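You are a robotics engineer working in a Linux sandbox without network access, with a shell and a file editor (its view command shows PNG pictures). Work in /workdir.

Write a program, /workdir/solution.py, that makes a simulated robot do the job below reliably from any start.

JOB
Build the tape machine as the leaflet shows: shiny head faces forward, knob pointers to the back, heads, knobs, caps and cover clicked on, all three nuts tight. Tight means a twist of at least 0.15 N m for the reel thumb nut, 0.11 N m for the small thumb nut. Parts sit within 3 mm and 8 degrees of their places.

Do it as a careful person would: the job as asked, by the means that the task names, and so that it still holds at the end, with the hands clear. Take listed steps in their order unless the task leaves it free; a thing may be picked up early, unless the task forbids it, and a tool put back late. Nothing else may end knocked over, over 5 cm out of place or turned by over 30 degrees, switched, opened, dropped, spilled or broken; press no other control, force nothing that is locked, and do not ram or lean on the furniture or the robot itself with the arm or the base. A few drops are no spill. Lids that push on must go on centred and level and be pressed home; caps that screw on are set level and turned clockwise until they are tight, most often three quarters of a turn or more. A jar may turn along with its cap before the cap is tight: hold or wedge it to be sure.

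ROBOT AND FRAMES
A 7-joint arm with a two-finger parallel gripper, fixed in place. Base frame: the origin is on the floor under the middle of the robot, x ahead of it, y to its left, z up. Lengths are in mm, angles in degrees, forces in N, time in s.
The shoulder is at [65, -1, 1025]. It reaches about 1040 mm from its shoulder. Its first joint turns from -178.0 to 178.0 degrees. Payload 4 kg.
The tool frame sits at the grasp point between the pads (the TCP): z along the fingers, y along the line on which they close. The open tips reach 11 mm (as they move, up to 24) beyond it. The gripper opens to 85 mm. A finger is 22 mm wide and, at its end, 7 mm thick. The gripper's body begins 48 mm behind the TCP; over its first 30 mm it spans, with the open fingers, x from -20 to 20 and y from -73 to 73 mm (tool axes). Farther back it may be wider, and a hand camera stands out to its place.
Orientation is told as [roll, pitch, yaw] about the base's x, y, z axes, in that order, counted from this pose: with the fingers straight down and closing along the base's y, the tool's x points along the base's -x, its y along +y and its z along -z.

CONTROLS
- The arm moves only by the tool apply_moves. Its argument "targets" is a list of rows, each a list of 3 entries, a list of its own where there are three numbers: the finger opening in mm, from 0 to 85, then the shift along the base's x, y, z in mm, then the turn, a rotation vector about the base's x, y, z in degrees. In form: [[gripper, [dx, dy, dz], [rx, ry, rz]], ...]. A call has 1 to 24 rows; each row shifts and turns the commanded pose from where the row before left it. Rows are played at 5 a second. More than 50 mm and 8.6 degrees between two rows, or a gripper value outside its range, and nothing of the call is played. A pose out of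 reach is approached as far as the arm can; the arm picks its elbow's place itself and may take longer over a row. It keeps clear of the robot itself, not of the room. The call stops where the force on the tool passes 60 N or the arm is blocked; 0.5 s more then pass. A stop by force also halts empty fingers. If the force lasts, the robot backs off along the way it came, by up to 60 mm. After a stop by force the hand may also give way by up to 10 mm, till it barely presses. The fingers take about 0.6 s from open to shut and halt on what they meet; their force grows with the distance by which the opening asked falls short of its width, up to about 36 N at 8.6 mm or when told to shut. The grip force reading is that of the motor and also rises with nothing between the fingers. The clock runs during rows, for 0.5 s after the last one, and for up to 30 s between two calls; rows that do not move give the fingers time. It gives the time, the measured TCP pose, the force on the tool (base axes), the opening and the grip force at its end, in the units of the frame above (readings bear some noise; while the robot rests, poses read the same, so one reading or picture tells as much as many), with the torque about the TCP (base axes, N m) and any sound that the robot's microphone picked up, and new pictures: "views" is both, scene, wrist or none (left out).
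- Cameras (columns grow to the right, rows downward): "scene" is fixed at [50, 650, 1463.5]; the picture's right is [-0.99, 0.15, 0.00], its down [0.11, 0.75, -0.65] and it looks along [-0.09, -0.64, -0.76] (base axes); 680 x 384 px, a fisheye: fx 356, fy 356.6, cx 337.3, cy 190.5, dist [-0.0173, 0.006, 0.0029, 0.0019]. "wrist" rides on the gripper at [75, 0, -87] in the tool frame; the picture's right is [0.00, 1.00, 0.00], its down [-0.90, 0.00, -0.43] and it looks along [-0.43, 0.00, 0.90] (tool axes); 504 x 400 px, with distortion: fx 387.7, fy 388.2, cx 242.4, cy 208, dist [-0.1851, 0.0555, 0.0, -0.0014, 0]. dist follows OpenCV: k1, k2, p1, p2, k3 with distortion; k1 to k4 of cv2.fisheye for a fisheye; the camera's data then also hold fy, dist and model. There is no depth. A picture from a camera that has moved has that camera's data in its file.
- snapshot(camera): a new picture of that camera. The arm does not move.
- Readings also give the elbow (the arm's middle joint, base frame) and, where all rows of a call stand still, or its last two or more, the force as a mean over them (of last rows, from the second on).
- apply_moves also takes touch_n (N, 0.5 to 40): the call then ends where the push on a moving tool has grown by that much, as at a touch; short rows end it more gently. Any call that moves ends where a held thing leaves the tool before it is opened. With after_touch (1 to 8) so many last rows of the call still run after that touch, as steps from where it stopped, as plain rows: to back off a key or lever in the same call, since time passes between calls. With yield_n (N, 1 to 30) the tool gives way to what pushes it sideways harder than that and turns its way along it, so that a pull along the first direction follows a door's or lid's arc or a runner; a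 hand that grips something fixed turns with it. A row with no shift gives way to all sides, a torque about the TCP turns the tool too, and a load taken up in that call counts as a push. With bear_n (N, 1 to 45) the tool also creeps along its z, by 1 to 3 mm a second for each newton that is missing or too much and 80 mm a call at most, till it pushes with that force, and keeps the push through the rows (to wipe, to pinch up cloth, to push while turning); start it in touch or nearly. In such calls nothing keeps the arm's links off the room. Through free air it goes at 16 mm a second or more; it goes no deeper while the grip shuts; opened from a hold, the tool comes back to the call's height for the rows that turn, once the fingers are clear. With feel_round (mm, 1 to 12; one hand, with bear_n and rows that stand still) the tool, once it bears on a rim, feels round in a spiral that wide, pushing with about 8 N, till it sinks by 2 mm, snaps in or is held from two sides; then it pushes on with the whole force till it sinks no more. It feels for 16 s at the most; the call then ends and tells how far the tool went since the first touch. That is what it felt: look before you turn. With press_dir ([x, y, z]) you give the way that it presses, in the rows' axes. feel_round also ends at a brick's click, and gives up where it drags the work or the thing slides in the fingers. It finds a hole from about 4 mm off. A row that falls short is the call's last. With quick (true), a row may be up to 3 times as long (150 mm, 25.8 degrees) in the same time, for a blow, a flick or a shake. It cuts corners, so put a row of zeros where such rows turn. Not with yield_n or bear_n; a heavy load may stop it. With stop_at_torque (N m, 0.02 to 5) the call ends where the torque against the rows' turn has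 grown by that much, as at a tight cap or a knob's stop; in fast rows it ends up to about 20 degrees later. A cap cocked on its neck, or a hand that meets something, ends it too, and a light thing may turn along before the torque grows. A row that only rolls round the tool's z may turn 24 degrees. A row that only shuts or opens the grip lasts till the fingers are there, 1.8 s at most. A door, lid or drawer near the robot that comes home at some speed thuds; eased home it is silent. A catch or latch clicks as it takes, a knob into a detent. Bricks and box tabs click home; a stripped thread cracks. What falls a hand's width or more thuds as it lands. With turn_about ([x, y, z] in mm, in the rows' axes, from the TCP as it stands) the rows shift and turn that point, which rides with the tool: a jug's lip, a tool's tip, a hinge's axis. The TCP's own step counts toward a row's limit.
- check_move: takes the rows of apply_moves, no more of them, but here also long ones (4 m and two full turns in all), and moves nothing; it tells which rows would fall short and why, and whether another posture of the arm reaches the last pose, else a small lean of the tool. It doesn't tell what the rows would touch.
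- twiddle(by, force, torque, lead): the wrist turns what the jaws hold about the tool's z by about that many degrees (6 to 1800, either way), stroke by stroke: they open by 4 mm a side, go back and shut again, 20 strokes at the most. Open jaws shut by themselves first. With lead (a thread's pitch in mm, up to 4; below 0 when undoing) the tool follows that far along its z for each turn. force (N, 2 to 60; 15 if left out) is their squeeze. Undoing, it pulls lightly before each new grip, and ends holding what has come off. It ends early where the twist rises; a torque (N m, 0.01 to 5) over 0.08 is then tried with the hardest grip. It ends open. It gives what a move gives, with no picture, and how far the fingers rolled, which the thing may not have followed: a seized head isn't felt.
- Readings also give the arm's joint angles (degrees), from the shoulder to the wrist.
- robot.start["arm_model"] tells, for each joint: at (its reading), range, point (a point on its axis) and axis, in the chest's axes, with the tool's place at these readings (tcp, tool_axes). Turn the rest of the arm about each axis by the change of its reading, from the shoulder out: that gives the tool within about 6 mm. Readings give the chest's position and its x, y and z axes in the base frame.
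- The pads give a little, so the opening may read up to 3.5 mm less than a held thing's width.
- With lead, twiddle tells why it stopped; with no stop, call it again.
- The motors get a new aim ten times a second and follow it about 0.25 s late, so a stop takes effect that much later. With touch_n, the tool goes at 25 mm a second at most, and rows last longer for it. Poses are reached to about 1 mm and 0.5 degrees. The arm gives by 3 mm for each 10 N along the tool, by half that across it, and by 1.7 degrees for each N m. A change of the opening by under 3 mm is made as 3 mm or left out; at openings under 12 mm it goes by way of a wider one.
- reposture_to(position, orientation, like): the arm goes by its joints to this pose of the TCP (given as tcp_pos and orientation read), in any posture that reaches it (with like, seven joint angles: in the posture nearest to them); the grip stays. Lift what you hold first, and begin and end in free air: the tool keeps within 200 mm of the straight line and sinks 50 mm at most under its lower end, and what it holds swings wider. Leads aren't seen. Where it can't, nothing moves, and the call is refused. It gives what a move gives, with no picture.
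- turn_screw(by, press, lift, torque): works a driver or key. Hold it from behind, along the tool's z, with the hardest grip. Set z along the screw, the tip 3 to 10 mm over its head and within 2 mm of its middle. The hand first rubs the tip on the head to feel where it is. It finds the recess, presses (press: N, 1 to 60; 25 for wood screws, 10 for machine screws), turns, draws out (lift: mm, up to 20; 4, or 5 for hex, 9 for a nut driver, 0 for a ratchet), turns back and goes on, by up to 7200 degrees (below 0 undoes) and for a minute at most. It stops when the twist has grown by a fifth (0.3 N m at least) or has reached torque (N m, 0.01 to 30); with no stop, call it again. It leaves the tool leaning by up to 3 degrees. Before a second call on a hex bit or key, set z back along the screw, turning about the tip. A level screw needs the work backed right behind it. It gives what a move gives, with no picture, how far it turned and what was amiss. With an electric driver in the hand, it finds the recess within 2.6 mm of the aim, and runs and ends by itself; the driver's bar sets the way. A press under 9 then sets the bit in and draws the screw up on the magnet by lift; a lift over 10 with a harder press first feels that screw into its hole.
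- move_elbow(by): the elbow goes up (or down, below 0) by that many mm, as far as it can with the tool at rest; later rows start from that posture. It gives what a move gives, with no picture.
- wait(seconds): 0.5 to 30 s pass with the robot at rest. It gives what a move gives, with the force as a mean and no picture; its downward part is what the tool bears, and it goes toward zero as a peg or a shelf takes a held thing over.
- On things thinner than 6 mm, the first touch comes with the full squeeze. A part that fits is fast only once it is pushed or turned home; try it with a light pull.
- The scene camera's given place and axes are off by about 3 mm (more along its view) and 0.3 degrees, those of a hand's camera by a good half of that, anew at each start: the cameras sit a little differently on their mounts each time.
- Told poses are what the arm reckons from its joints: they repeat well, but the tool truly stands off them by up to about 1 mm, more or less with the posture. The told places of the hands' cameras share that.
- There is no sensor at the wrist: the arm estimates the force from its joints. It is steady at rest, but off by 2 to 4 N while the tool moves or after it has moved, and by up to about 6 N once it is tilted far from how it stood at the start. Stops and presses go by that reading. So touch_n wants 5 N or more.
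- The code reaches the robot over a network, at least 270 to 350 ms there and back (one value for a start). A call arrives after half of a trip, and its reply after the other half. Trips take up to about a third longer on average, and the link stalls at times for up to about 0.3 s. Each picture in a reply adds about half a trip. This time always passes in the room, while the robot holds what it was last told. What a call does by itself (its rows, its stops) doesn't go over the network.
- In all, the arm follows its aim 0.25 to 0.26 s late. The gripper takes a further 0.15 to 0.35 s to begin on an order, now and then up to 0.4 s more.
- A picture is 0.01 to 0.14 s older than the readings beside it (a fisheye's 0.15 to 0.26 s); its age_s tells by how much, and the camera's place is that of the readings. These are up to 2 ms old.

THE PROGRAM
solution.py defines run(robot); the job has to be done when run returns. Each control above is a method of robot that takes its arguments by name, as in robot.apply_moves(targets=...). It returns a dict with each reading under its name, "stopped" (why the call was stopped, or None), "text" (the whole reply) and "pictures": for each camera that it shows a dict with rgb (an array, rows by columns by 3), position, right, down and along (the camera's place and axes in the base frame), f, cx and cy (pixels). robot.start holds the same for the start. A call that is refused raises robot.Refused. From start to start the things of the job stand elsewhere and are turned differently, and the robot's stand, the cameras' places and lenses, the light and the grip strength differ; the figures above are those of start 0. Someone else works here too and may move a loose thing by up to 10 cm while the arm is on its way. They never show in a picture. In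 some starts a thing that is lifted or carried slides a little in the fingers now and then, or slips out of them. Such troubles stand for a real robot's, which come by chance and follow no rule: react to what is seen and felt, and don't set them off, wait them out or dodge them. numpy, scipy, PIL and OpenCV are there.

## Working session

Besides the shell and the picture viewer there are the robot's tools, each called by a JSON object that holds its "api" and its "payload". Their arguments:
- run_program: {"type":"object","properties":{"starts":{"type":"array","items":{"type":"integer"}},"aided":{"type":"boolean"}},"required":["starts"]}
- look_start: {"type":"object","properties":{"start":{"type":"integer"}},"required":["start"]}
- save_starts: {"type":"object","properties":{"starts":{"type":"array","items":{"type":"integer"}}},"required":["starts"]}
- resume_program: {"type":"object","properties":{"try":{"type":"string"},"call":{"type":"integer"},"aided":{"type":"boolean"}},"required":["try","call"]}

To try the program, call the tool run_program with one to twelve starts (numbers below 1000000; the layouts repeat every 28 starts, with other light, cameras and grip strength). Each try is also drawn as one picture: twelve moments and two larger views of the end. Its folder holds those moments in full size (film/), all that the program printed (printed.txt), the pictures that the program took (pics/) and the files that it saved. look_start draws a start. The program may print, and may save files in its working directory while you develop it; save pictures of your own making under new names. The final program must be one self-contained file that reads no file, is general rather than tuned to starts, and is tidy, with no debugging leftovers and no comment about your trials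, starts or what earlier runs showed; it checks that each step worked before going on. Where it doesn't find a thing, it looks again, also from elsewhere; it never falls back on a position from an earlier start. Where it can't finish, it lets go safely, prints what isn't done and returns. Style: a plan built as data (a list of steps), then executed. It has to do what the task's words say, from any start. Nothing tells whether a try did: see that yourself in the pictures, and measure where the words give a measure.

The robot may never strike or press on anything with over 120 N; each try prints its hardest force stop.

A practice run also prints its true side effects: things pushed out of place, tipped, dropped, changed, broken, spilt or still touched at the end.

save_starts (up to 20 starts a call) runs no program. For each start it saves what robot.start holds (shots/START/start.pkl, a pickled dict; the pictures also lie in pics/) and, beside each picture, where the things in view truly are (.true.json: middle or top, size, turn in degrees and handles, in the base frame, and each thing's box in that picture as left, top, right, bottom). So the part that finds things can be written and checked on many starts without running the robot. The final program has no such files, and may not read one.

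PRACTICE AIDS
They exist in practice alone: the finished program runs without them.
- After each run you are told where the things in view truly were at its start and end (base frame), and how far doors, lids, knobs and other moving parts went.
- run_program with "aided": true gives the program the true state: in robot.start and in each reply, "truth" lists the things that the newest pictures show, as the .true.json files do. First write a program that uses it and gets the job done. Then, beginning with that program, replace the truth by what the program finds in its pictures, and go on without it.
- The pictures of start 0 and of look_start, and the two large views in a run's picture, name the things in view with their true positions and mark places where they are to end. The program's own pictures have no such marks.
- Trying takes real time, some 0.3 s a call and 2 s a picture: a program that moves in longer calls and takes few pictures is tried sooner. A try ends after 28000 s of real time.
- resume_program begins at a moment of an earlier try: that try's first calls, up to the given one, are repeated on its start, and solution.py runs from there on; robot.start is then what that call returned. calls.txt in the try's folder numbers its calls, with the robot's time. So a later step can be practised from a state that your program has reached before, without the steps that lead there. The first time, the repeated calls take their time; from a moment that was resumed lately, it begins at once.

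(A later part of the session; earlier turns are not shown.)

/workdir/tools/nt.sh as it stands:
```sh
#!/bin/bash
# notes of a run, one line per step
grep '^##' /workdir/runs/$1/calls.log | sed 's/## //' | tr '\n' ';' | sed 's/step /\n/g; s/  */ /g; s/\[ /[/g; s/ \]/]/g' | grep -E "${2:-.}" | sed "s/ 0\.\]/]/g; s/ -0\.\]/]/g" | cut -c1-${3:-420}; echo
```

{"api": "run_program", "payload": {"starts": [2842,2843,2844,2845,2846,2847,2848,2849,2850,2851,2852,2853], "aided": true}}

```text
start 2842: the program ran to its end; ended at 1758 s after 482 calls; force stops 0; side effects: none; picture: runs/020_start2842/film.png
truly, at the start (base frame, mm): tape machine chassis middle [509.0, 74.0, 792.0], turned -91.0 degrees; reel platter middle [675.0, 153.0, 745.0], turned -71.0 degrees; full reel middle [719.0, 507.0, 752.0], turned 80.0 degrees; guide roller middle [446.0, 308.0, 749.0], turned 87.0 degrees; reel platter middle [533.0, -203.0, 745.0], turned 17.0 degrees; empty reel middle [532.0, -368.0, 752.0], turned 47.0 degrees; guide roller middle [703.0, -61.0, 749.0], turned -149.0 degrees; rubber pinch roller middle [383.0, -185.0, 749.0], turned 153.0 degrees; reel thumb nut middle [590.0, 424.0, 747.0], turned -86.0 degrees; roller cap middle [544.0, 466.0, 746.0], turned -81.0 degrees; speed knob middle [531.0, 314.0, 749.0], turned -129.0 degrees; reel thumb nut middle [693.0, -136.0, 747.0], turned 49.0 degrees; roller cap middle [446.0, -185.0, 746.0], turned -78.0 degrees; level knob middle [339.0, -15.0, 749.0], turned -33.0 degrees; erase head middle [337.0, 84.0, 750.0], turned 153.0 degrees; record head middle [417.0, -273.0, 750.0], turned 111.0 degrees
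truly, at the end (base frame, mm): tape machine chassis middle [510.0, 74.0, 792.0], turned -91.0 degrees; reel platter middle [553.0, -2.0, 805.0], turned -101.0 degrees; full reel middle [555.0, 148.0, 822.0], turned 8.0 degrees; guide roller middle [472.0, -44.0, 809.0], turned -5.0 degrees; empty reel middle [553.0, -1.0, 822.0], turned 46.0 degrees; guide roller middle [476.0, 192.0, 809.0], turned -30.0 degrees; rubber pinch roller middle [427.0, -19.0, 809.0], turned 163.0 degrees; reel thumb nut middle [556.0, 148.0, 841.0], turned -93.0 degrees; roller cap middle [476.0, 192.0, 825.0], turned -69.0 degrees; speed knob middle [423.0, 193.0, 809.0], turned -91.0 degrees; reel thumb nut middle [553.0, -2.0, 841.0], turned 61.0 degrees; roller cap middle [473.0, -44.0, 825.0], turned -71.0 degrees; level knob middle [423.0, 145.0, 809.0], turned -91.0 degrees; small thumb nut middle [427.0, -19.0, 825.0], turned -127.0 degrees; head cover middle [458.0, 75.0, 828.0], turned 89.0 degrees; tape machine leaflet middle [886.0, 120.0, 873.0], turned -102.0 degrees
step 5, small thumb nut call 190 the part slipped out of the fingers
step 5, small thumb nut call 210 the small thumb nut does not stand on the bench
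step 5, small thumb nut call 267 the small thumb nut does not stand on the bench
The tape machine is built.
cpu 168 calls 482

start 2843: the program ran to its end; ended at 1948 s after 615 calls; force stops 0; side effects: none; picture: runs/020_start2843/film.png
truly, at the start (base frame, mm): tape machine chassis middle [505.0, 29.0, 792.0], turned -2.0 degrees; reel platter middle [527.0, 212.0, 745.0], turned -36.0 degrees; full reel middle [559.0, 525.0, 752.0], turned 169.0 degrees; guide roller middle [551.0, 431.0, 749.0], turned -97.0 degrees; reel platter middle [362.0, -387.0, 745.0], turned 76.0 degrees; empty reel middle [477.0, -212.0, 752.0], turned -90.0 degrees; guide roller middle [337.0, -200.0, 749.0], turned -97.0 degrees; rubber pinch roller middle [692.0, -155.0, 749.0], turned -101.0 degrees; reel thumb nut middle [482.0, 356.0, 747.0], turned 100.0 degrees; roller cap middle [410.0, 288.0, 746.0], turned 130.0 degrees; speed knob middle [302.0, 143.0, 749.0], turned 169.0 degrees; reel thumb nut middle [307.0, -85.0, 747.0], turned -17.0 degrees; roller cap middle [363.0, -244.0, 746.0], turned -141.0 degrees; level knob middle [285.0, -13.0, 749.0], turned -13.0 degrees; erase head middle [661.0, 306.0, 750.0], turned -136.0 degrees; record head middle [554.0, -122.0, 750.0], turned -144.0 degrees
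truly, at the end (base frame, mm): tape machine chassis middle [505.0, 29.0, 792.0], turned -2.0 degrees; reel platter middle [581.0, 71.0, 805.0], turned -38.0 degrees; full reel middle [431.0, 77.0, 822.0], turned 154.0 degrees; guide roller middle [386.0, -1.0, 809.0], turned -100.0 degrees; empty reel middle [582.0, 71.0, 822.0], turned -91.0 degrees; guide roller middle [621.0, -10.0, 809.0], turned -59.0 degrees; rubber pinch roller middle [595.0, -55.0, 809.0], turned -163.0 degrees; reel thumb nut middle [582.0, 71.0, 841.0], turned -13.0 degrees; roller cap middle [386.0, -1.0, 825.0], turned 154.0 degrees; speed knob middle [383.0, -54.0, 809.0], turned -6.0 degrees; reel thumb nut middle [432.0, 77.0, 841.0], turned -48.0 degrees; roller cap middle [621.0, -10.0, 825.0], turned -144.0 degrees; level knob middle [431.0, -56.0, 809.0], turned -6.0 degrees; erase head middle [469.0, -23.0, 808.0], turned -2.0 degrees; record head middle [503.0, -24.0, 808.0], turned -2.0 degrees; playback head middle [537.0, -25.0, 808.0], turned -3.0 degrees
step 3, speed knob call 135 the speed knob does not sit right
step 3, level knob call 195 the level knob does not sit right
step 3, level knob call 241 the level knob does not sit right
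step 3, level knob call 287 the level knob does not sit right
step 3, level knob call 337 the level knob does not sit right
The tape machine is built.
cpu 130 calls 615

start 2844: the program ran to its end; ended at 1614 s after 465 calls; force stops 0; side effects: none; picture: runs/020_start2844/film.png
truly, at the start (base frame, mm): tape machine chassis middle [352.0, 474.0, 792.0], turned -45.0 degrees; reel platter middle [-42.0, 677.0, 745.0], turned -166.0 degrees; full reel middle [212.0, 829.0, 752.0], turned 127.0 degrees; guide roller middle [518.0, 649.0, 749.0], turned -159.0 degrees; reel platter middle [492.0, 266.0, 745.0], turned -41.0 degrees; empty reel middle [716.0, 333.0, 752.0], turned -4.0 degrees; guide roller middle [498.0, 343.0, 749.0], turned 35.0 degrees; rubber pinch roller middle [450.0, 200.0, 749.0], turned -69.0 degrees; reel thumb nut middle [124.0, 576.0, 747.0], turned -169.0 degrees; roller cap middle [203.0, 647.0, 746.0], turned 22.0 degrees; speed knob middle [400.0, 727.0, 749.0], turned 38.0 degrees; reel thumb nut middle [579.0, 162.0, 747.0], turned -152.0 degrees; roller cap middle [307.0, 298.0, 746.0], turned 21.0 degrees; level knob middle [586.0, 445.0, 749.0], turned -171.0 degrees; erase head middle [92.0, 665.0, 750.0], turned 126.0 degrees; record head middle [573.0, 393.0, 750.0], turned 88.0 degrees
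truly, at the end (base frame, mm): tape machine chassis middle [352.0, 474.0, 792.0], turned -45.0 degrees; reel platter middle [436.0, 453.0, 805.0], turned 152.0 degrees; full reel middle [330.0, 559.0, 822.0], turned 85.0 degrees; guide roller middle [410.0, 366.0, 809.0], turned 96.0 degrees; empty reel middle [437.0, 453.0, 822.0], turned -48.0 degrees; guide roller middle [243.0, 534.0, 809.0], turned -161.0 degrees; rubber pinch roller middle [360.0, 350.0, 809.0], turned -30.0 degrees; reel thumb nut middle [436.0, 453.0, 841.0], turned 128.0 degrees; roller cap middle [244.0, 533.0, 825.0], turned -64.0 degrees; speed knob middle [206.0, 496.0, 809.0], turned -43.0 degrees; reel thumb nut middle [331.0, 559.0, 841.0], turned -144.0 degrees; roller cap middle [410.0, 366.0, 825.0], turned 17.0 degrees; level knob middle [240.0, 462.0, 809.0], turned -46.0 degrees; record head middle [314.0, 436.0, 808.0], turned -45.0 degrees; playback head middle [338.0, 412.0, 808.0], turned -45.0 degrees; small thumb nut middle [360.0, 350.0, 825.0], turned 76.0 degrees
step 8, empty reel call 396 the part slipped out of the fingers
The tape machine is built.
cpu 80 calls 465

start 2845: the program ran to its end; ended at 4880 s after 659 calls; force stops 0; side effects: none; picture: runs/020_start2845/film.png
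truly, at the start (base frame, mm): tape machine chassis middle [604.0, 99.0, 792.0], turned -87.0 degrees; reel platter middle [778.0, 280.0, 745.0], turned 104.0 degrees; full reel middle [808.0, 441.0, 752.0], turned -66.0 degrees; guide roller middle [442.0, 395.0, 749.0], turned 12.0 degrees; reel platter middle [784.0, 5.0, 745.0], turned -43.0 degrees; empty reel middle [724.0, -183.0, 752.0], turned -123.0 degrees; guide roller middle [519.0, -311.0, 749.0], turned 4.0 degrees; rubber pinch roller middle [487.0, -240.0, 749.0], turned -59.0 degrees; reel thumb nut middle [769.0, 93.0, 747.0], turned -179.0 degrees; roller cap middle [450.0, 95.0, 746.0], turned 152.0 degrees; speed knob middle [668.0, 491.0, 749.0], turned -122.0 degrees; reel thumb nut middle [550.0, -125.0, 747.0], turned 15.0 degrees; roller cap middle [451.0, -40.0, 746.0], turned 25.0 degrees; erase head middle [545.0, 491.0, 750.0], turned -116.0 degrees; record head middle [435.0, -234.0, 750.0], turned 154.0 degrees; playback head middle [447.0, 208.0, 750.0], turned 24.0 degrees
truly, at the end (base frame, mm): tape machine chassis middle [604.0, 99.0, 792.0], turned -88.0 degrees; reel platter middle [778.0, 280.0, 745.0], turned 104.0 degrees; full reel middle [808.0, 441.0, 752.0], turned -66.0 degrees; guide roller middle [527.0, 1.0, 827.0], turned -76.0 degrees; reel platter middle [784.0, 5.0, 745.0], turned -43.0 degrees; empty reel middle [724.0, -183.0, 752.0], turned -123.0 degrees; guide roller middle [564.0, 216.0, 809.0], turned -27.0 degrees; rubber pinch roller middle [527.0, 2.0, 809.0], turned 3.0 degrees; reel thumb nut middle [769.0, 93.0, 747.0], turned -179.0 degrees; roller cap middle [450.0, 95.0, 746.0], turned 152.0 degrees; speed knob middle [511.0, 213.0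, 809.0], turned -87.0 degrees; reel thumb nut middle [550.0, -125.0, 747.0], turned 15.0 degrees; roller cap middle [451.0, -40.0, 746.0], turned 25.0 degrees; level knob middle [513.0, 166.0, 809.0], turned -87.0 degrees; erase head middle [549.0, 131.0, 808.0], turned -88.0 degrees; record head middle [550.0, 97.0, 808.0], turned -88.0 degrees
step 4, right guide roller call 198 the guide roller does not sit right
step 5, small thumb nut call 294 the small thumb nut is not tight
step 5, small thumb nut call 320 it is not the small thumb nut
step 5, small thumb nut call 346 the small thumb nut is not tight
step 5, small thumb nut call 375 the small thumb nut is not tight
step 5, small thumb nut call 401 it is not the small thumb nut
step 5, small thumb nut call 428 the small thumb nut is not tight
step 5, small thumb nut call 456 the small thumb nut is not tight
step 5, small thumb nut call 481 it is not the small thumb nut
step 5, small thumb nut call 499 it is not the small thumb nut
step 5, small thumb nut call 535 the small thumb nut is not tight
step 5, small thumb nut call 563 the small thumb nut is not tight
step 5, small thumb nut call 591 it is not the small thumb nut
step 5, small thumb nut call 627 the small thumb nut is not tight
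step 5, small thumb nut call 655 the small thumb nut is not tight
Stopped: the small thumb nut is not tight.
Not done: step 5, small thumb nut; step 5, left roller cap; step 5, right roller cap; step 6, head cover; step 7, left reel platter; step 7, right reel platter; step 8, full reel; step 8, empty reel; step 9, left reel thumb nut; step 9, right reel thumb nut
cpu 322 calls 659

start 2846: the program ran to its end; ended at 2072 s after 599 calls; force stops 0; side effects: none; picture: runs/020_start2846/film.png
truly, at the start (base frame, mm): tape machine chassis middle [599.0, 115.0, 792.0], turned -91.0 degrees; reel platter middle [815.0, 334.0, 745.0], turned 23.0 degrees; full reel middle [793.0, 534.0, 752.0], turned -58.0 degrees; guide roller middle [677.0, 479.0, 749.0], turned -50.0 degrees; reel platter middle [774.0, -11.0, 745.0], turned -9.0 degrees; empty reel middle [675.0, -314.0, 752.0], turned 2.0 degrees; guide roller middle [699.0, -148.0, 749.0], turned -29.0 degrees; rubber pinch roller middle [539.0, -144.0, 749.0], turned 98.0 degrees; reel thumb nut middle [593.0, 471.0, 747.0], turned 95.0 degrees; roller cap middle [658.0, 316.0, 746.0], turned -26.0 degrees; speed knob middle [446.0, 136.0, 749.0], turned -3.0 degrees; reel thumb nut middle [671.0, -212.0, 747.0], turned 156.0 degrees; record head middle [456.0, 23.0, 750.0], turned -83.0 degrees; playback head middle [514.0, 551.0, 750.0], turned 142.0 degrees; small thumb nut middle [791.0, -224.0, 746.0], turned -156.0 degrees; head cover middle [484.0, 380.0, 745.0], turned -42.0 degrees
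truly, at the end (base frame, mm): tape machine chassis middle [600.0, 115.0, 792.0], turned -91.0 degrees; reel platter middle [643.0, 39.0, 805.0], turned -31.0 degrees; full reel middle [645.0, 190.0, 822.0], turned -122.0 degrees; guide roller middle [566.0, 233.0, 809.0], turned -80.0 degrees; empty reel middle [644.0, 40.0, 822.0], turned -5.0 degrees; guide roller middle [563.0, -3.0, 809.0], turned -30.0 degrees; rubber pinch roller middle [517.0, 22.0, 809.0], turned 132.0 degrees; reel thumb nut middle [646.0, 189.0, 841.0], turned 72.0 degrees; roller cap middle [566.0, 234.0, 825.0], turned -109.0 degrees; speed knob middle [513.0, 235.0, 809.0], turned -89.0 degrees; reel thumb nut middle [643.0, 39.0, 841.0], turned 104.0 degrees; roller cap middle [563.0, -2.0, 825.0], turned 175.0 degrees; level knob middle [513.0, 187.0, 809.0], turned -90.0 degrees; record head middle [546.0, 116.0, 808.0], turned -91.0 degrees; playback head middle [545.0, 82.0, 808.0], turned -91.0 degrees; small thumb nut middle [517.0, 22.0, 825.0], turned -153.0 degrees
step 2, record head call 63 the part slipped out of the fingers
step 2, record head call 85 the record head does not stand on the bench
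step 2, playback head call 151 the playback head has shifted in the fingers
step 4, left guide roller call 234 it is not the guide roller
step 6, head cover call 413 no head cover is to be seen standing on the bench
The tape machine is built.
cpu 161 calls 599

start 2847: the program ran to its end; ended at 3863 s after 754 calls; force stops 0; side effects: none; picture: runs/020_start2847/film.png
truly, at the start (base frame, mm): tape machine chassis middle [517.0, 0.0, 792.0], turned 3.0 degrees; reel platter middle [543.0, 284.0, 745.0], turned 13.0 degrees; full reel middle [690.0, 421.0, 752.0], turned -98.0 degrees; guide roller middle [615.0, 157.0, 749.0], turned -42.0 degrees; reel platter middle [283.0, -365.0, 745.0], turned -22.0 degrees; empty reel middle [699.0, -267.0, 752.0], turned -147.0 degrees; guide roller middle [479.0, -221.0, 749.0], turned 138.0 degrees; rubber pinch roller middle [457.0, -294.0, 749.0], turned -22.0 degrees; reel thumb nut middle [633.0, 288.0, 747.0], turned 38.0 degrees; roller cap middle [343.0, 204.0, 746.0], turned 178.0 degrees; speed knob middle [508.0, 349.0, 749.0], turned -171.0 degrees; reel thumb nut middle [297.0, 40.0, 747.0], turned 137.0 degrees; roller cap middle [565.0, -150.0, 746.0], turned 91.0 degrees; level knob middle [394.0, -384.0, 749.0], turned -172.0 degrees; erase head middle [578.0, 408.0, 750.0], turned -64.0 degrees; record head middle [507.0, -346.0, 750.0], turned 130.0 degrees
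truly, at the end (base frame, mm): reel platter middle [283.0, -365.0, 745.0], turned -22.0 degrees; rubber pinch roller middle [457.0, -294.0, 749.0], turned -22.0 degrees; level knob middle [394.0, -384.0, 749.0], turned -172.0 degrees
step 2, erase head call 46 no erase head is to be seen standing on the bench
step 2, erase head call 111 no erase head is to be seen standing on the bench
step 2, erase head call 175 no erase head is to be seen standing on the bench
step 2, erase head call 241 no erase head is to be seen standing on the bench
step 2, erase head call 307 no erase head is to be seen standing on the bench
step 2, erase head call 372 no erase head is to be seen standing on the bench
step 2, erase head call 443 no erase head is to be seen standing on the bench
step 2, erase head call 505 no erase head is to be seen standing on the bench
step 2, erase head call 548 the erase head is nowhere to be seen
step 2, erase head call 568 no erase head is to be seen standing on the bench
step 2, erase head call 627 no erase head is to be seen standing on the bench
step 2, erase head call 690 no erase head is to be seen standing on the bench
step 2, erase head call 732 the erase head is nowhere to be seen
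step 2, erase head call 752 no erase head is to be seen standing on the bench
Stopped: no erase head is to be seen standing on the bench.
Not done: step 2, erase head; step 2, record head; step 2, playback head; step 3, speed knob; step 3, level knob; step 4, left guide roller; step 4, right guide roller; step 4, rubber pinch roller; step 5, small thumb nut; step 5, left roller cap; step 5, right roller cap; step 6, head cover; step 7, left reel platter; step 7, right reel platter; step 8, full reel; step 8, empty reel; step 9, left reel thumb nut; step 9, right reel thumb nut
cpu 1260 calls 754

start 2848: the program ran to its end; ended at 1494 s after 430 calls; force stops 0; side effects: none; picture: runs/020_start2848/film.png
truly, at the start (base frame, mm): tape machine chassis middle [521.0, -27.0, 792.0], turned 167.0 degrees; reel platter middle [580.0, 245.0, 745.0], turned -175.0 degrees; full reel middle [530.0, 394.0, 752.0], turned -135.0 degrees; guide roller middle [305.0, 88.0, 749.0], turned 11.0 degrees; reel platter middle [726.0, -270.0, 745.0], turned 111.0 degrees; empty reel middle [513.0, -439.0, 752.0], turned 11.0 degrees; guide roller middle [323.0, -315.0, 749.0], turned -121.0 degrees; rubber pinch roller middle [500.0, -316.0, 749.0], turned 24.0 degrees; reel thumb nut middle [403.0, 207.0, 747.0], turned 1.0 degrees; roller cap middle [511.0, 208.0, 746.0], turned -76.0 degrees; speed knob middle [682.0, 309.0, 749.0], turned 165.0 degrees; reel thumb nut middle [416.0, -472.0, 747.0], turned 110.0 degrees; level knob middle [317.0, -217.0, 749.0], turned 21.0 degrees; erase head middle [450.0, 208.0, 750.0], turned 134.0 degrees; record head middle [328.0, -389.0, 750.0], turned -144.0 degrees; playback head middle [353.0, 219.0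, 750.0], turned -144.0 degrees
truly, at the end (base frame, mm): tape machine chassis middle [521.0, -27.0, 792.0], turned 167.0 degrees; reel platter middle [437.0, -54.0, 805.0], turned 121.0 degrees; full reel middle [583.0, -88.0, 822.0], turned -122.0 degrees; guide roller middle [643.0, -20.0, 809.0], turned -88.0 degrees; empty reel middle [437.0, -54.0, 822.0], turned 26.0 degrees; guide roller middle [414.0, 34.0, 809.0], turned -64.0 degrees; rubber pinch roller middle [447.0, 73.0, 809.0], turned 91.0 degrees; reel thumb nut middle [583.0, -88.0, 841.0], turned -41.0 degrees; roller cap middle [414.0, 34.0, 825.0], turned -81.0 degrees; speed knob middle [656.0, 32.0, 809.0], turned 167.0 degrees; reel thumb nut middle [437.0, -54.0, 841.0], turned 177.0 degrees; roller cap middle [644.0, -20.0, 825.0], turned -148.0 degrees; level knob middle [609.0, 43.0, 809.0], turned 167.0 degrees; erase head middle [566.0, 17.0, 808.0], turned 167.0 degrees; record head middle [533.0, 25.0, 808.0], turned 167.0 degrees; playback head middle [500.0, 33.0, 808.0], turned 167.0 degrees
step 5, small thumb nut call 187 the part slipped out of the fingers
step 8, full reel call 338 the full reel is no longer there
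The tape machine is built.
cpu 75 calls 430

start 2849: the program ran to its end; ended at 1455 s after 430 calls; force stops 0; side effects: none; picture: runs/020_start2849/film.png
truly, at the start (base frame, mm): tape machine chassis middle [481.0, -22.0, 792.0], turned -90.0 degrees; reel platter middle [527.0, 193.0, 745.0], turned 1.0 degrees; full reel middle [745.0, 249.0, 752.0], turned -67.0 degrees; guide roller middle [305.0, 259.0, 749.0], turned 53.0 degrees; reel platter middle [492.0, -419.0, 745.0], turned -110.0 degrees; empty reel middle [379.0, -390.0, 752.0], turned -171.0 degrees; guide roller middle [378.0, -223.0, 749.0], turned -29.0 degrees; rubber pinch roller middle [608.0, -465.0, 749.0], turned 159.0 degrees; reel thumb nut middle [363.0, 179.0, 747.0], turned 176.0 degrees; roller cap middle [324.0, 116.0, 746.0], turned -72.0 degrees; speed knob middle [629.0, 404.0, 749.0], turned 177.0 degrees; reel thumb nut middle [366.0, -289.0, 747.0], turned 136.0 degrees; roller cap middle [336.0, -11.0, 746.0], turned -48.0 degrees; level knob middle [613.0, -275.0, 749.0], turned 28.0 degrees; erase head middle [318.0, 185.0, 750.0], turned -123.0 degrees; record head middle [326.0, -77.0, 750.0], turned -66.0 degrees
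truly, at the end (base frame, mm): tape machine chassis middle [481.0, -22.0, 792.0], turned -90.0 degrees; reel platter middle [525.0, -97.0, 805.0], turned -89.0 degrees; full reel middle [527.0, 53.0, 822.0], turned -96.0 degrees; guide roller middle [446.0, -140.0, 809.0], turned -37.0 degrees; empty reel middle [526.0, -97.0, 822.0], turned -172.0 degrees; guide roller middle [447.0, 96.0, 809.0], turned 90.0 degrees; rubber pinch roller middle [400.0, -115.0, 809.0], turned -127.0 degrees; reel thumb nut middle [526.0, 53.0, 841.0], turned 70.0 degrees; roller cap middle [447.0, 96.0, 825.0], turned -41.0 degrees; speed knob middle [394.0, 96.0, 809.0], turned -92.0 degrees; reel thumb nut middle [526.0, -97.0, 841.0], turned -156.0 degrees; roller cap middle [446.0, -140.0, 825.0], turned -49.0 degrees; level knob middle [393.0, 48.0, 809.0], turned -90.0 degrees; small thumb nut middle [400.0, -116.0, 825.0], turned -178.0 degrees; head cover middle [429.0, -22.0, 828.0], turned 90.0 degrees; tape machine leaflet middle [813.0, -64.0, 873.0], turned -81.0 degrees
step 3, speed knob call 104 the speed knob is no longer there
The tape machine is built.
cpu 60 calls 430

start 2850: the program ran to its end; ended at 1201 s after 454 calls; force stops 0; side effects: none; picture: runs/020_start2850/film.png
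truly, at the start (base frame, mm): tape machine chassis middle [397.0, 372.0, 792.0], turned -45.0 degrees; reel platter middle [562.0, 537.0, 745.0], turned 6.0 degrees; full reel middle [110.0, 706.0, 752.0], turned -180.0 degrees; guide roller middle [235.0, 328.0, 749.0], turned -61.0 degrees; reel platter middle [606.0, 145.0, 745.0], turned 57.0 degrees; empty reel middle [778.0, 141.0, 752.0], turned -52.0 degrees; guide roller middle [605.0, 20.0, 749.0], turned 159.0 degrees; rubber pinch roller middle [516.0, 192.0, 749.0], turned -35.0 degrees; reel thumb nut middle [425.0, 676.0, 747.0], turned -3.0 degrees; speed knob middle [352.0, 671.0, 749.0], turned -161.0 degrees; reel thumb nut middle [595.0, 457.0, 747.0], turned -54.0 degrees; roller cap middle [330.0, 219.0, 746.0], turned -116.0 degrees; level knob middle [651.0, 50.0, 749.0], turned -15.0 degrees; erase head middle [64.0, 590.0, 750.0], turned -106.0 degrees; record head middle [402.0, 168.0, 750.0], turned -147.0 degrees; playback head middle [469.0, 565.0, 750.0], turned 160.0 degrees
truly, at the end (base frame, mm): tape machine chassis middle [397.0, 372.0, 792.0], turned -45.0 degrees; reel platter middle [562.0, 537.0, 745.0], turned 6.0 degrees; full reel middle [110.0, 706.0, 752.0], turned -180.0 degrees; guide roller middle [288.0, 430.0, 809.0], turned 84.0 degrees; reel platter middle [606.0, 145.0, 745.0], turned 57.0 degrees; empty reel middle [778.0, 141.0, 752.0], turned -52.0 degrees; guide roller middle [456.0, 264.0, 809.0], turned 123.0 degrees; rubber pinch roller middle [406.0, 248.0, 809.0], turned 40.0 degrees; reel thumb nut middle [425.0, 676.0, 747.0], turned -3.0 degrees; roller cap middle [208.0, 543.0, 749.0], turned -111.0 degrees; speed knob middle [251.0, 393.0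, 809.0], turned -45.0 degrees; reel thumb nut middle [595.0, 457.0, 747.0], turned -54.0 degrees; roller cap middle [289.0, 431.0, 825.0], turned -130.0 degrees; level knob middle [285.0, 359.0, 809.0], turned -45.0 degrees; erase head middle [335.0, 358.0, 808.0], turned -45.0 degrees; record head middle [359.0, 334.0, 808.0], turned -45.0 degrees
step 4, left guide roller call 176 the guide roller is no longer there
step 5, left roller cap call 271 the roller cap has shifted in the fingers
step 5, left roller cap call 285 the fingers did not close on the roller cap
step 5, right roller cap call 314 the fingers did not close on the roller cap
step 5, right roller cap call 320 the roller cap is no longer there
step 5, right roller cap call 331 the fingers did not close on the roller cap
step 5, right roller cap call 352 the fingers did not close on the roller cap
step 5, right roller cap call 361 the fingers did not close on the roller cap
step 5, right roller cap call 367 the roller cap is no longer there
step 5, right roller cap call 376 the fingers did not close on the roller cap
step 5, right roller cap call 386 the fingers did not close on the roller cap
step 5, right roller cap call 395 the fingers did not close on the roller cap
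step 5, right roller cap call 404 the fingers did not close on the roller cap
step 5, right roller cap call 413 the fingers did not close on the roller cap
step 5, right roller cap call 419 the roller cap is no longer there
step 5, right roller cap call 430 the fingers did not close on the roller cap
step 5, right roller cap call 448 the roller cap is no longer there
Stopped: the roller cap is no longer there.
Not done: step 5, right roller cap; step 6, head cover; step 7, left reel platter; step 7, right reel platter; step 8, full reel; step 8, empty reel; step 9, left reel thumb nut; step 9, right reel thumb nut
cpu 85 calls 454

start 2851: the program ran to its end; ended at 4769 s after 661 calls; force stops 1, the hardest at 60 N; side effects: none; picture: runs/020_start2851/film.png
truly, at the start (base frame, mm): tape machine chassis middle [336.0, -308.0, 792.0], turned -135.0 degrees; reel platter middle [454.0, -427.0, 745.0], turned 163.0 degrees; full reel middle [671.0, -167.0, 752.0], turned 14.0 degrees; guide roller middle [563.0, -339.0, 749.0], turned 89.0 degrees; reel platter middle [235.0, -509.0, 745.0], turned -119.0 degrees; empty reel middle [63.0, -588.0, 752.0], turned -136.0 degrees; guide roller middle [-30.0, -446.0, 749.0], turned 133.0 degrees; rubber pinch roller middle [283.0, -563.0, 749.0], turned -155.0 degrees; reel thumb nut middle [495.0, -31.0, 747.0], turned -18.0 degrees; speed knob middle [430.0, -79.0, 749.0], turned -54.0 degrees; reel thumb nut middle [248.0, -603.0, 747.0], turned 127.0 degrees; roller cap middle [304.0, -138.0, 746.0], turned -74.0 degrees; level knob middle [166.0, -463.0, 749.0], turned 158.0 degrees; erase head middle [524.0, -80.0, 750.0], turned -116.0 degrees; record head middle [367.0, -527.0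, 750.0], turned 60.0 degrees; playback head middle [541.0, -137.0, 750.0], turned -6.0 degrees
truly, at the end (base frame, mm): tape machine chassis middle [336.0, -307.0, 792.0], turned -135.0 degrees; reel platter middle [454.0, -427.0, 745.0], turned 163.0 degrees; full reel middle [671.0, -167.0, 752.0], turned 14.0 degrees; guide roller middle [227.0, -365.0, 809.0], turned -36.0 degrees; reel platter middle [235.0, -509.0, 745.0], turned -119.0 degrees; empty reel middle [63.0, -588.0, 752.0], turned -136.0 degrees; guide roller middle [212.0, -316.0, 827.0], turned 171.0 degrees; rubber pinch roller middle [213.0, -317.0, 809.0], turned -80.0 degrees; reel thumb nut middle [495.0, -31.0, 747.0], turned -18.0 degrees; reel thumb nut middle [248.0, -603.0, 747.0], turned 127.0 degrees; erase head middle [322.0, -245.0, 808.0], turned -135.0 degrees; record head middle [298.0, -270.0, 808.0], turned -134.0 degrees; playback head middle [274.0, -294.0, 808.0], turned -135.0 degrees; small thumb nut middle [395.0, -199.0, 806.0], turned 60.0 degrees; head cover middle [553.0, 6.0, 745.0], turned 144.0 degrees
step 3, speed knob call 102 the speed knob is no longer there
step 4, left guide roller call 180 the guide roller does not sit right
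step 5, small thumb nut call 278 the small thumb nut is not tight
step 5, small thumb nut call 303 the small thumb nut does not stand on the bench
step 5, small thumb nut call 328 it is not the small thumb nut
step 5, small thumb nut call 354 the small thumb nut is not tight
step 5, small thumb nut call 382 the small thumb nut is not tight
step 5, small thumb nut call 409 it is not the small thumb nut
step 5, small thumb nut call 444 the small thumb nut is not tight
step 5, small thumb nut call 473 the small thumb nut is not tight
step 5, small thumb nut call 501 it is not the small thumb nut
step 5, small thumb nut call 536 the small thumb nut is not tight
step 5, small thumb nut call 565 the small thumb nut is not tight
step 5, small thumb nut call 592 it is not the small thumb nut
step 5, small thumb nut call 628 the small thumb nut is not tight
step 5, small thumb nut call 657 the small thumb nut is not tight
Stopped: the small thumb nut is not tight.
Not done: step 5, small thumb nut; step 5, left roller cap; step 5, right roller cap; step 6, head cover; step 7, left reel platter; step 7, right reel platter; step 8, full reel; step 8, empty reel; step 9, left reel thumb nut; step 9, right reel thumb nut
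cpu 305 calls 661

start 2852: the program ran to its end; ended at 1588 s after 456 calls; force stops 0; side effects: none; picture: runs/020_start2852/film.png
truly, at the start (base frame, mm): tape machine chassis middle [385.0, 462.0, 792.0], turned -40.0 degrees; reel platter middle [399.0, 711.0, 745.0], turned -33.0 degrees; full reel middle [49.0, 773.0, 752.0], turned -63.0 degrees; guide roller middle [378.0, 784.0, 749.0], turned 132.0 degrees; reel platter middle [611.0, 110.0, 745.0], turned 129.0 degrees; empty reel middle [692.0, 273.0, 752.0], turned 37.0 degrees; guide roller middle [724.0, 379.0, 749.0], turned -179.0 degrees; rubber pinch roller middle [452.0, 234.0, 749.0], turned 138.0 degrees; reel thumb nut middle [155.0, 546.0, 747.0], turned -88.0 degrees; roller cap middle [307.0, 858.0, 746.0], turned -83.0 degrees; speed knob middle [227.0, 683.0, 749.0], turned -56.0 degrees; reel thumb nut middle [552.0, 247.0, 747.0], turned 139.0 degrees; roller cap middle [626.0, 367.0, 746.0], turned -11.0 degrees; level knob middle [687.0, 137.0, 749.0], turned -122.0 degrees; erase head middle [146.0, 621.0, 750.0], turned 153.0 degrees; record head middle [484.0, 189.0, 750.0], turned -175.0 degrees
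truly, at the end (base frame, mm): tape machine chassis middle [385.0, 462.0, 792.0], turned -40.0 degrees; reel platter middle [472.0, 448.0, 805.0], turned -52.0 degrees; full reel middle [356.0, 545.0, 822.0], turned -136.0 degrees; guide roller middle [453.0, 359.0, 809.0], turned 92.0 degrees; empty reel middle [472.0, 447.0, 822.0], turned 32.0 degrees; guide roller middle [272.0, 511.0, 809.0], turned 158.0 degrees; rubber pinch roller middle [405.0, 339.0, 809.0], turned 127.0 degrees; reel thumb nut middle [471.0, 447.0, 841.0], turned -159.0 degrees; roller cap middle [452.0, 359.0, 825.0], turned -96.0 degrees; speed knob middle [238.0, 471.0, 809.0], turned -42.0 degrees; reel thumb nut middle [357.0, 545.0, 841.0], turned -176.0 degrees; roller cap middle [272.0, 511.0, 825.0], turned 65.0 degrees; level knob middle [275.0, 440.0, 809.0], turned -41.0 degrees; record head middle [350.0, 421.0, 808.0], turned -41.0 degrees; playback head middle [376.0, 399.0, 808.0], turned -41.0 degrees; small thumb nut middle [404.0, 339.0, 825.0], turned -93.0 degrees
step 7, left reel platter call 319 the part slipped out of the fingers
The tape machine is built.
cpu 78 calls 456

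start 2853: the program ran to its end; ended at 1601 s after 470 calls; force stops 0; side effects: none; picture: runs/020_start2853/film.png
truly, at the start (base frame, mm): tape machine chassis middle [378.0, 336.0, 792.0], turned -45.0 degrees; reel platter middle [244.0, 521.0, 745.0], turned 26.0 degrees; full reel middle [234.0, 675.0, 752.0], turned 116.0 degrees; guide roller middle [53.0, 590.0, 749.0], turned 20.0 degrees; reel platter middle [589.0, -45.0, 745.0], turned -19.0 degrees; empty reel middle [755.0, 191.0, 752.0], turned -102.0 degrees; guide roller middle [663.0, 91.0, 749.0], turned -177.0 degrees; rubber pinch roller middle [454.0, 72.0, 749.0], turned -147.0 degrees; reel thumb nut middle [107.0, 501.0, 747.0], turned 173.0 degrees; speed knob middle [150.0, 407.0, 749.0], turned -135.0 degrees; reel thumb nut middle [617.0, 141.0, 747.0], turned -138.0 degrees; roller cap middle [502.0, 168.0, 746.0], turned -111.0 degrees; level knob middle [331.0, 140.0, 749.0], turned 149.0 degrees; erase head middle [159.0, 540.0, 750.0], turned 25.0 degrees; record head middle [607.0, 355.0, 750.0], turned -175.0 degrees; playback head middle [518.0, 520.0, 750.0], turned 177.0 degrees
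truly, at the end (base frame, mm): tape machine chassis middle [378.0, 336.0, 792.0], turned -45.0 degrees; full reel middle [356.0, 421.0, 822.0], turned 101.0 degrees; guide roller middle [271.0, 395.0, 809.0], turned -26.0 degrees; reel platter middle [464.0, 315.0, 805.0], turned -64.0 degrees; empty reel middle [463.0, 315.0, 822.0], turned -106.0 degrees; guide roller middle [438.0, 228.0, 809.0], turned 158.0 degrees; rubber pinch roller middle [387.0, 212.0, 809.0], turned -83.0 degrees; reel thumb nut middle [357.0, 421.0, 841.0], turned 170.0 degrees; roller cap middle [437.0, 228.0, 825.0], turned 117.0 degrees; speed knob middle [233.0, 357.0, 809.0], turned -44.0 degrees; reel thumb nut middle [463.0, 315.0, 841.0], turned -81.0 degrees; roller cap middle [270.0, 395.0, 825.0], turned -32.0 degrees; level knob middle [267.0, 323.0, 809.0], turned -45.0 degrees; small thumb nut middle [388.0, 212.0, 825.0], turned -166.0 degrees; head cover middle [342.0, 299.0, 828.0], turned 135.0 degrees; tape machine leaflet middle [567.0, 676.0, 873.0], turned -48.0 degrees
step 2, playback head call 71 the playback head has shifted in the fingers
step 4, right guide roller call 169 it is not the guide roller
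step 5, left roller cap call 231 the part slipped out of the fingers
step 8, empty reel call 384 the part slipped out of the fingers
step 9, left reel thumb nut call 414 the part slipped out of the fingers
The tape machine is built.
cpu 100 calls 470
```

```bash
cd /workdir
ls -la runs/020_*/replies.pkl | awk '{print $5,$9}'; tools/nt.sh 020_start2845 'guide|pinch' 1300 | head -3;  tools/nt.sh 020_start2851 'guide' 1300 | head -2
```

```text
15617797 runs/020_start2842/replies.pkl
14840821 runs/020_start2843/replies.pkl
12595151 runs/020_start2844/replies.pkl
19529346 runs/020_start2845/replies.pkl
15747846 runs/020_start2846/replies.pkl
51683348 runs/020_start2847/replies.pkl
10380289 runs/020_start2848/replies.pkl
10499606 runs/020_start2849/replies.pkl
10488516 runs/020_start2850/replies.pkl
22639011 runs/020_start2851/replies.pkl
13548027 runs/020_start2852/replies.pkl
11890723 runs/020_start2853/replies.pkl
4, left guide roller;hover guide roller [519.99 -311.39 740.] True 0.58 True 0.0;low guide roller [0.06 -0.03] 0.69;closed 22.8 23.0;gauge [-0.03 0.09] 0.0 0.62;gauge [-0.2 0.15] 0.0 0.62;deck [-0.12 -0.19] 101 0.65;at [-0.35 -0.26 0.35] 0.0;result [0.43 0.98] 0.0 0.53;
4, right guide roller;hover guide roller [496.14 -105.36 740.] True 0.51 True 0.0;low small thumb nut [-0.1 0.02] 0.85;closed 22.8 22.2;gauge [0.09 -0.1] 0.0 0.84;gauge [-0.15 -0.09] 0.0 0.65;deck [0.19 -0.26] 75 0.63;at [0.6 0.34 -0.05] 0.0;result [2.33 1.38] 0.0 0.59;TROUBLE the guide roller does not sit right;guesses [([575.0, -21.0, 807.0], np.float64(0.92)), ([750.0, -150.0, 753.0], np.float64(0.75)), ([676.0, 118.0, 848.0], np.float64(0.69))];examined [575.48 -21.14 807.] 180.0 0.58 TRUE [-11.5 237.1 2.] 0;examined [747.91 -151.94 752.2] 101.01 0.0 TRUE [-183.9 367.9 56.8] 0;examined [702.39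 110.3 810.45] 103.48 0.24 TRUE [-138.4 105.7 -1.5] 0;guesses [([575.0, -20.0, 807.0], np.float64(1.26)), ([608.0, 315.0, 754.0], np.float64(0.99)), ([516.0, 361.0, 753.0], np.float64(0.82))];examined [575.28 -20.88 807.] 180.0 0.52 TRUE [-11.3 236.9 2.] 0;examined [607.86 318.61 752.95] 107.49 0.42 TRUE [-43.9 -102.6 56.] 0;guesses [([575.0, -22.0, 810.0], np.float64(1.0)), ([607.0, 315.0, 754.0], np.float64(0.91)), ([692.0, -199.0, 753.0], np.float64(0.9))];examined [575.17 -21.55 807.] 180.0 0.59 TRUE [-11.2 237.6 2.] 0;examined [607.49 318.67 752.79] 110.68 0.42 TRUE [-43.5 -102.7 56.2] 0;examined [690.12 -196.85 753.71] 52.04 0.39 TRUE [-126.1 412.8 55.3] 0;rescue True 127.58 0.0 Tr
4, rubber pinch roller;hover rubber pinch roller [487.3 -241.03 740.] True 0.47 True 0.0;low rubber pinch roller [-0.14 0.] 0.72;closed 28.8 28;gauge [-0.15 -0.33] 0.0 0.72;gauge [-0.14 0.14] 0.0 0.78;deck [0.06 0.15] 123 0.69;at [0.07 -0.17 0.25] 0.45;result [-0.18 -0.18] 0.0 0.57;
4, left guide roller;hover guide roller [178.13 -555.54 740.] True 0.49 True 0.0;low small thumb nut [0.06 0.04] 0.86;closed 21.8 22.2;gauge [0.2 0.03] 0.0 0.85;gauge [0.39 -0.07] 0.0 0.67;deck [0.15 -0.01] 98 0.65;at [-0.31 -0.61 24.79] 0.2;at [-0. -0.61 -0.52] 1.14;result [2.2 -1.32] 0.0 0.59;TROUBLE the guide roller does not sit right;guesses [([552.0, 2.0, 754.0], np.float64(1.02)), ([518.0, 28.0, 754.0], np.float64(1.0)), ([396.0, -200.0, 807.0], np.float64(0.98))];examined [550.92 5.48 754.2] 121.0 0.37 TRUE [12.1 -344.5 -5.2] 0;examined [505.33 41.34 755.44] 128.83 0.41 TRUE [57.7 -380.3 -6.4] 0;examined [395.51 -199.14 807.01] 179.93 0.57 TRUE [167.5 -139.9 -58.] 0;guesses [([394.0, -201.0, 807.0], np.float64(1.32)), ([406.0, -370.0, 812.0], np.float64(0.42)), ([492.0, -284.0, 811.0], np.float64(0.32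))];examined [395.56 -199.69 807.] 0.0 0.6 TRUE [167.4 -139.3 -58.] 0;guesses [([502.0, 45.0, 753.0], np.float64(1.29)), ([326.0, -681.0, 753.0], np.float64(0.83)), ([599.0, -31.0, 752.0], np.float64(0.82))];examined [504.68 41.96 755.42] 129.9 0.45 TRUE [58.3 -381. -6.4] 0;rescue True 235.48 0.0 True;closed 21.8 23.0;deck [0.41 0.31] 40 0.53;result [-1.74 -1.69] 0.0 0.56;
4, right guide roller;hover guide roller [562.39 -338.82 740.] True 0.55 True 0.0;low guide roller [0.12 -0.1] 0.66;closed 23.7 23.0;gauge [0.04 0.06] 0.0 0.64;gauge [0.26 0.07] 0.0 0.56;deck [-0.36 -0.05] 107 0.58;at [0.45 0.31 -0.51] 0.22;result [-0.77 -0.58] 0.0 0.5;
```

```bash
cd /workdir; tools/nt.sh 020_start2850 'cap' 2600; tools/nt.sh 020_start2843 'knob' 3000;  tools/nt.sh 020_start2847 'erase' 1500
```

```text
5, left roller cap;hover roller cap [269.5 566.42 740.] True 0.32 True 0.0;low roller cap [0.15 0.38] 0.6;closed 17.9 18;gauge [0.09 0.13] 0.0 0.52;gauge [2.85 1.22] 0.0 0.24;TROUBLE the roller cap has shifted in the fingers;put down [220.06 530.24 765.5] 150.0 0.0 0.0;hover roller cap [225.17 534.69 740.] True 0.09 True 0.0;low roller cap [-0.73 0.21] 0.22;closed 12.0 18;TROUBLE the fingers did not close on the roller cap;hover roller cap [328.8 218.89 740.] True 0.28 True 0.0;low roller cap [0.41 -0.16] 0.54;closed 17.9 18;gauge [0.08 0.26] 0.0 0.48;gauge [0.31 -0.13] 0.0 0.72;deck [-0.13 -0.29] 102 0.64;at [-0.29 -0.09 0.81] 0.14;in grip True [0.34 0.12 -0.48];touch -0.59;press -0.59 True;result [0.43 0.16] 0.0 0.54;
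5, right roller cap;hover roller cap [223.21 536.03 740.] True 0.07 True 0.0;low roller cap [-0.92 -0.47] 0.21;closed 11.5 18;TROUBLE the fingers did not close on the roller cap;hover roller cap [218.83 529.68 740.] True 0.09 True 0.0;low roller cap [0.28 1.28] 0.16;TROUBLE the roller cap is no longer there;hover roller cap [217.34 531.2 740.] False 0.09 True 0.0;hover roller cap [217.28 530.54 740.] True 0.15 True 0.0;low roller cap [0.05 -0.94] 0.27;closed 12.3 18;TROUBLE the fingers did not close on the roller cap;hover roller cap [217.35 529.6 740.] False 0.15 True 0.0;hover roller cap [219.41 534.88 740.] True 0.13 True 0.0;low roller cap [1.37 1.21] 0.31;closed 12.3 18;TROUBLE the fingers did not close on the roller cap;hover roller cap [219.59 535.89 740.] True 0.09 True 0.0;low roller cap [-1.25 -0.24] 0.23;closed 12.0 18;TROUBLE the fingers did not close on the roller cap;hover roller cap [217.98 537.4 740.] True 0.07 True 0.0;low roller cap [-1.75 -0.29] 0.19;TROUBLE the roller cap is no longer there;hover roller cap [216.98 537.19 740.] True 0.08 True 0.0;low roller cap [-0.52 0.11] 0.21;closed 12.0 18;TROUBLE the fingers did not close on the roller cap;hover roller cap [216.4 538.64 740.] True 0.08 True 0.0;low roller cap [-1.02 -0.18] 0.22;closed 12.0 18;TROUBLE the fingers did not close on the roller cap;hover roller cap [215.25 539.68 740.] True 0.08 True 0.0;low roller cap [-1.16 -0.13] 0.22;closed 12.0 18;TROUBLE the fingers did not close on the roller cap;hover roller cap [213.76 541.17 740.] True 0.07 True 0.0;low roller cap [-0.78 0.18] 0.21;closed 12.0 18;TROUBLE the fingers did not close on the roller cap;hover roller cap [212.27 542.7 740.] True 0.08 True 0.0;low roller cap [-0.99 -0.72] 0.21;closed 11.5 18;TROUBLE the fingers did not close on the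 roller cap;hover roller cap [211.05 545.16 740.] True 0.08 True 0.0;low roller cap [-1.04 -0.98] 0.2;TROUBLE the roller cap is no longer there;hover roller cap [210.93 545.02 740.] False 0.08 True 0.0;hover roller cap [205.97 538.73 740.] True 0.11 True 0.0;low roller cap [-0.32 -0.02] 0.25;closed 12.3 18;TROUBLE the fingers did not close on the roller cap;hover roller cap [205.74 538.76 740.] False 0.11 True 0.0;hover roller cap [206.86 542.17 740.] True 0.1 True 0.0;low roller cap [-0.53 0.67] 0.19;TROUBLE the roller cap is no longer there;

3, speed knob;hover speed knob [302.07 143.24 740.] True 0.26 True 0.0;low speed knob [0.04 -0.06] 0.55;closed 21.6 22;gauge [-0.11 0.18] 0.15 0.5;gauge [0.16 -0.16] 0.96 0.54;deck [0.12 -0.01] 57 0.66;at [-0.12 -0.04 1.01] 0.22;gauge [-0.12 -0.28] 1.33 0.55;in grip True [0.69 -0.11 -2.08];touch 0.3;press 0.2 True;result [-0.66 0.24] 6.68 0.56;TROUBLE the speed knob does not sit right;guesses [([384.0, -53.0, 809.0], np.float64(1.49)), ([353.0, 120.0, 810.0], np.float64(0.3))];examined [383.51 -53.15 808.31] 3.69 1.32 TRUE [-0.5 -0.9 0.7] 0;rescue True 97.63 0.0 True;closed 21.9 22;deck [-0.43 -0.72] 31 0.6;in grip True [0.38 0.79 -0.28];touch 0.1;press 0.0 True;result [0.49 1.05] 3.91 0.55;
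3, level knob;hover level knob [284.89 -12.44 740.] True 0.19 False 6.0;low level knob [0.24 0.14] 0.57;closed 21.9 22;put down [421.77 -311.53 766.6] 180.0 6.0 0.0;hover level knob [419.32 -309.94 740.] True 0.21 True 0.0;low level knob [-0.31 -0.37] 0.55;closed 21.6 22;gauge [0.02 0.13] 1.49 0.55;gauge [0.26 -0.22] 0.03 0.6;deck [-0.19 0.14] 107 0.76;at [-0.21 -0.64 1.31] 0.32;gauge [-0.01 0.14] 0.62 0.54;in grip True [-0.09 0.24 -1.39];touch 0.0;press 0.0 True;result [-0.3 0.44] 6.23 0.56;TROUBLE the level knob does not sit right;guesses [([432.0, -55.0, 808.0], np.float64(1.05))];examined [431.35 -54.77 807.95] 3.39 0.98 TRUE [-0.4 -1.2 1.1] 0;rescue True 95.66 0.0 False;closed 21.9 22;put down [589.94 -160.18 766.15] 90.02 0.0 0.0;hover level knob [590.42 -159.43 740.] True 0.24 True 0.0;low level knob [0.11 -0.46] 0.55;closed 21.6 22;gauge [0.06 0.06] 0.16 0.57;gauge [-0.3 0.19] 0.49 0.61;deck [-0.43 -0.06] 105 0.77;at [-0.1 -0.39 1.11] 0.4;gauge [0.28 -0.34] 0.96 0.56;in grip True [0.3 0.28 -1.7];touch -0.1;press -0.1 True;result [-0.14 0.61] 7.56 0.53;TROUBLE the level knob does not sit right;guesses [([432.0, -55.0, 808.0], np.float64(1.04))];examined [431.4 -54.65 808.36] 2.76 1.01 TRUE [-0.4 -1.3 0.6] 0;rescue True 97.56 0.0 False;closed 21.6 22;put down [589.9 -160.34 766.43] 90.04 0.0 0.0;hover level knob [589.51 -159.73 740.] True 0.23 True 0.0;low level knob [-0.09 0.01] 0.55;closed 21.6 22;gauge [-0.22 0.12] 1.78 0.56;gauge [-0.11 -0.28] 0.36 0.63;deck [-0.23 -0.18] 107 0.77;at [0.4 -0.63 1.01] 0.14;gauge [0.55 0.18] 0.47 0.54;in grip True [-0.19 0.88 -1.69];touch 0.0;press 0.0 True;result [-0.23 0.71] 5.82 0.57;TROUBLE the level knob does not sit right;guesses [([432.0, -54.0, 808.0], np.float64(1.05))];examined [431.62 -54.86 808.25] 4.01 0.92 TRUE [-0.6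 -1.1 0.7] 0;rescue True 98.59 0.0 False;closed 21.6 22;put down [590.06 -159.81 766.05] 89.98 0.0 0.0;hover level knob [589.43 -160.87 740.] True 0.23 True 0.0;low level knob [0.14 0.02] 0.52;closed 21.6 22;gauge [-0.08 -0.11] 1.99 0.55;gauge [0.4 0.05] 0.1 0.6;deck [-0.22 0.05] 109 0.76;at [-0.02 -0.68 9.4] 0.1;at [0.04 -0.62 1.3] 0.76;gauge [0.13 0.33] 0.28 0.54;in grip True [-0.31 0.36 -1.2];touch 0.2;press 0.1 True;result [-0.4 0.49] 5.82 0.56;TROUBLE the level knob does not sit right;guesses [([432.0, -55.0, 809.0], np.float64(1.04))];examined [431.45 -54.81 808.25] 3.23 1.1 TRUE [-0.4 -1.2 0.8] 0;rescue True 93.45 0.0 True;closed 21.9 22;deck [-0.46 -0.23] 53 0.78;in grip True [0.13 0.91 -0.35];touch 0.1;press 0.0 True;result [-0.34 0.94] 2.9 0.54;

2, erase head;TROUBLE no erase head is to be seen standing on the bench;guesses [([403.0, 89.0, 835.0], np.float64(0.41)), ([362.0, 21.0, 811.0], np.float64(0.35)), ([367.0, -96.0, 809.0], np.float64(0.21))];examined [383.61 99.6 821.19] 103.5 -0.47 TRUE [194.4 308.4 -71.2] 0;examined [354.06 16.01 808.9] 81.81 -0.2 TRUE [223.9 392. -58.9] 0;examined [367.83 -94.69 812.38] 66.81 -0.14 TRUE [210.2 502.7 -62.4] 0;guesses [([793.0, 82.0, 753.0], np.float64(0.66)), ([359.0, 71.0, 812.0], np.float64(0.21)), ([366.0, -88.0, 812.0], np.float64(0.2))];examined [813.16 88.76 765.34] 103.14 -0.03 TRUE [-235.2 319.2 -15.3] 0;guesses [([508.0, -346.0, 751.0], np.float64(0.69)), ([357.0, 54.0, 812.0], np.float64(0.41)), ([362.0, -105.0, 810.0], np.float64(0.21))];examined [507.78 -345.89 750.6] 0.99 0.59 TRUE [70.2 753.9 -0.6] 0;examined [352.7 44.45 809.05] 89.28 -0.2 TRUE [225.3 363.6 -59.1] 0;hover erase head [505.87 -347.51 740.] False 1.0 False 0.0;TROUBLE no erase head is to be seen standing on the bench;guesses [];guesses [([386.0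, -99.0, 812.0], np.float64(0.32)), ([360.0, 38.0, 811.0], np.float64(0.29)), ([366.0, -84.0, 812.0], np.float64(0.26))];examined [367.69 -93.37 812.93] 110.07 -0.35 TRUE [210.3 501.4 -62.9] 0;examined [354.02 23.86 809.71] 89.84 -0.21 TRUE [224. 384.1 -59.7] 0;examined [364.18 -93.22 811.31] 104.36 -0.24 TRUE [213.8 501.2 -61.3] 0;guesses [([507.0, -345.0, 752.0], np.float64(0.68)), ([673.0, 50.0, 810.0], np.float64(0.46)), ([660.0, -94.0, 809.0], np.floa
```

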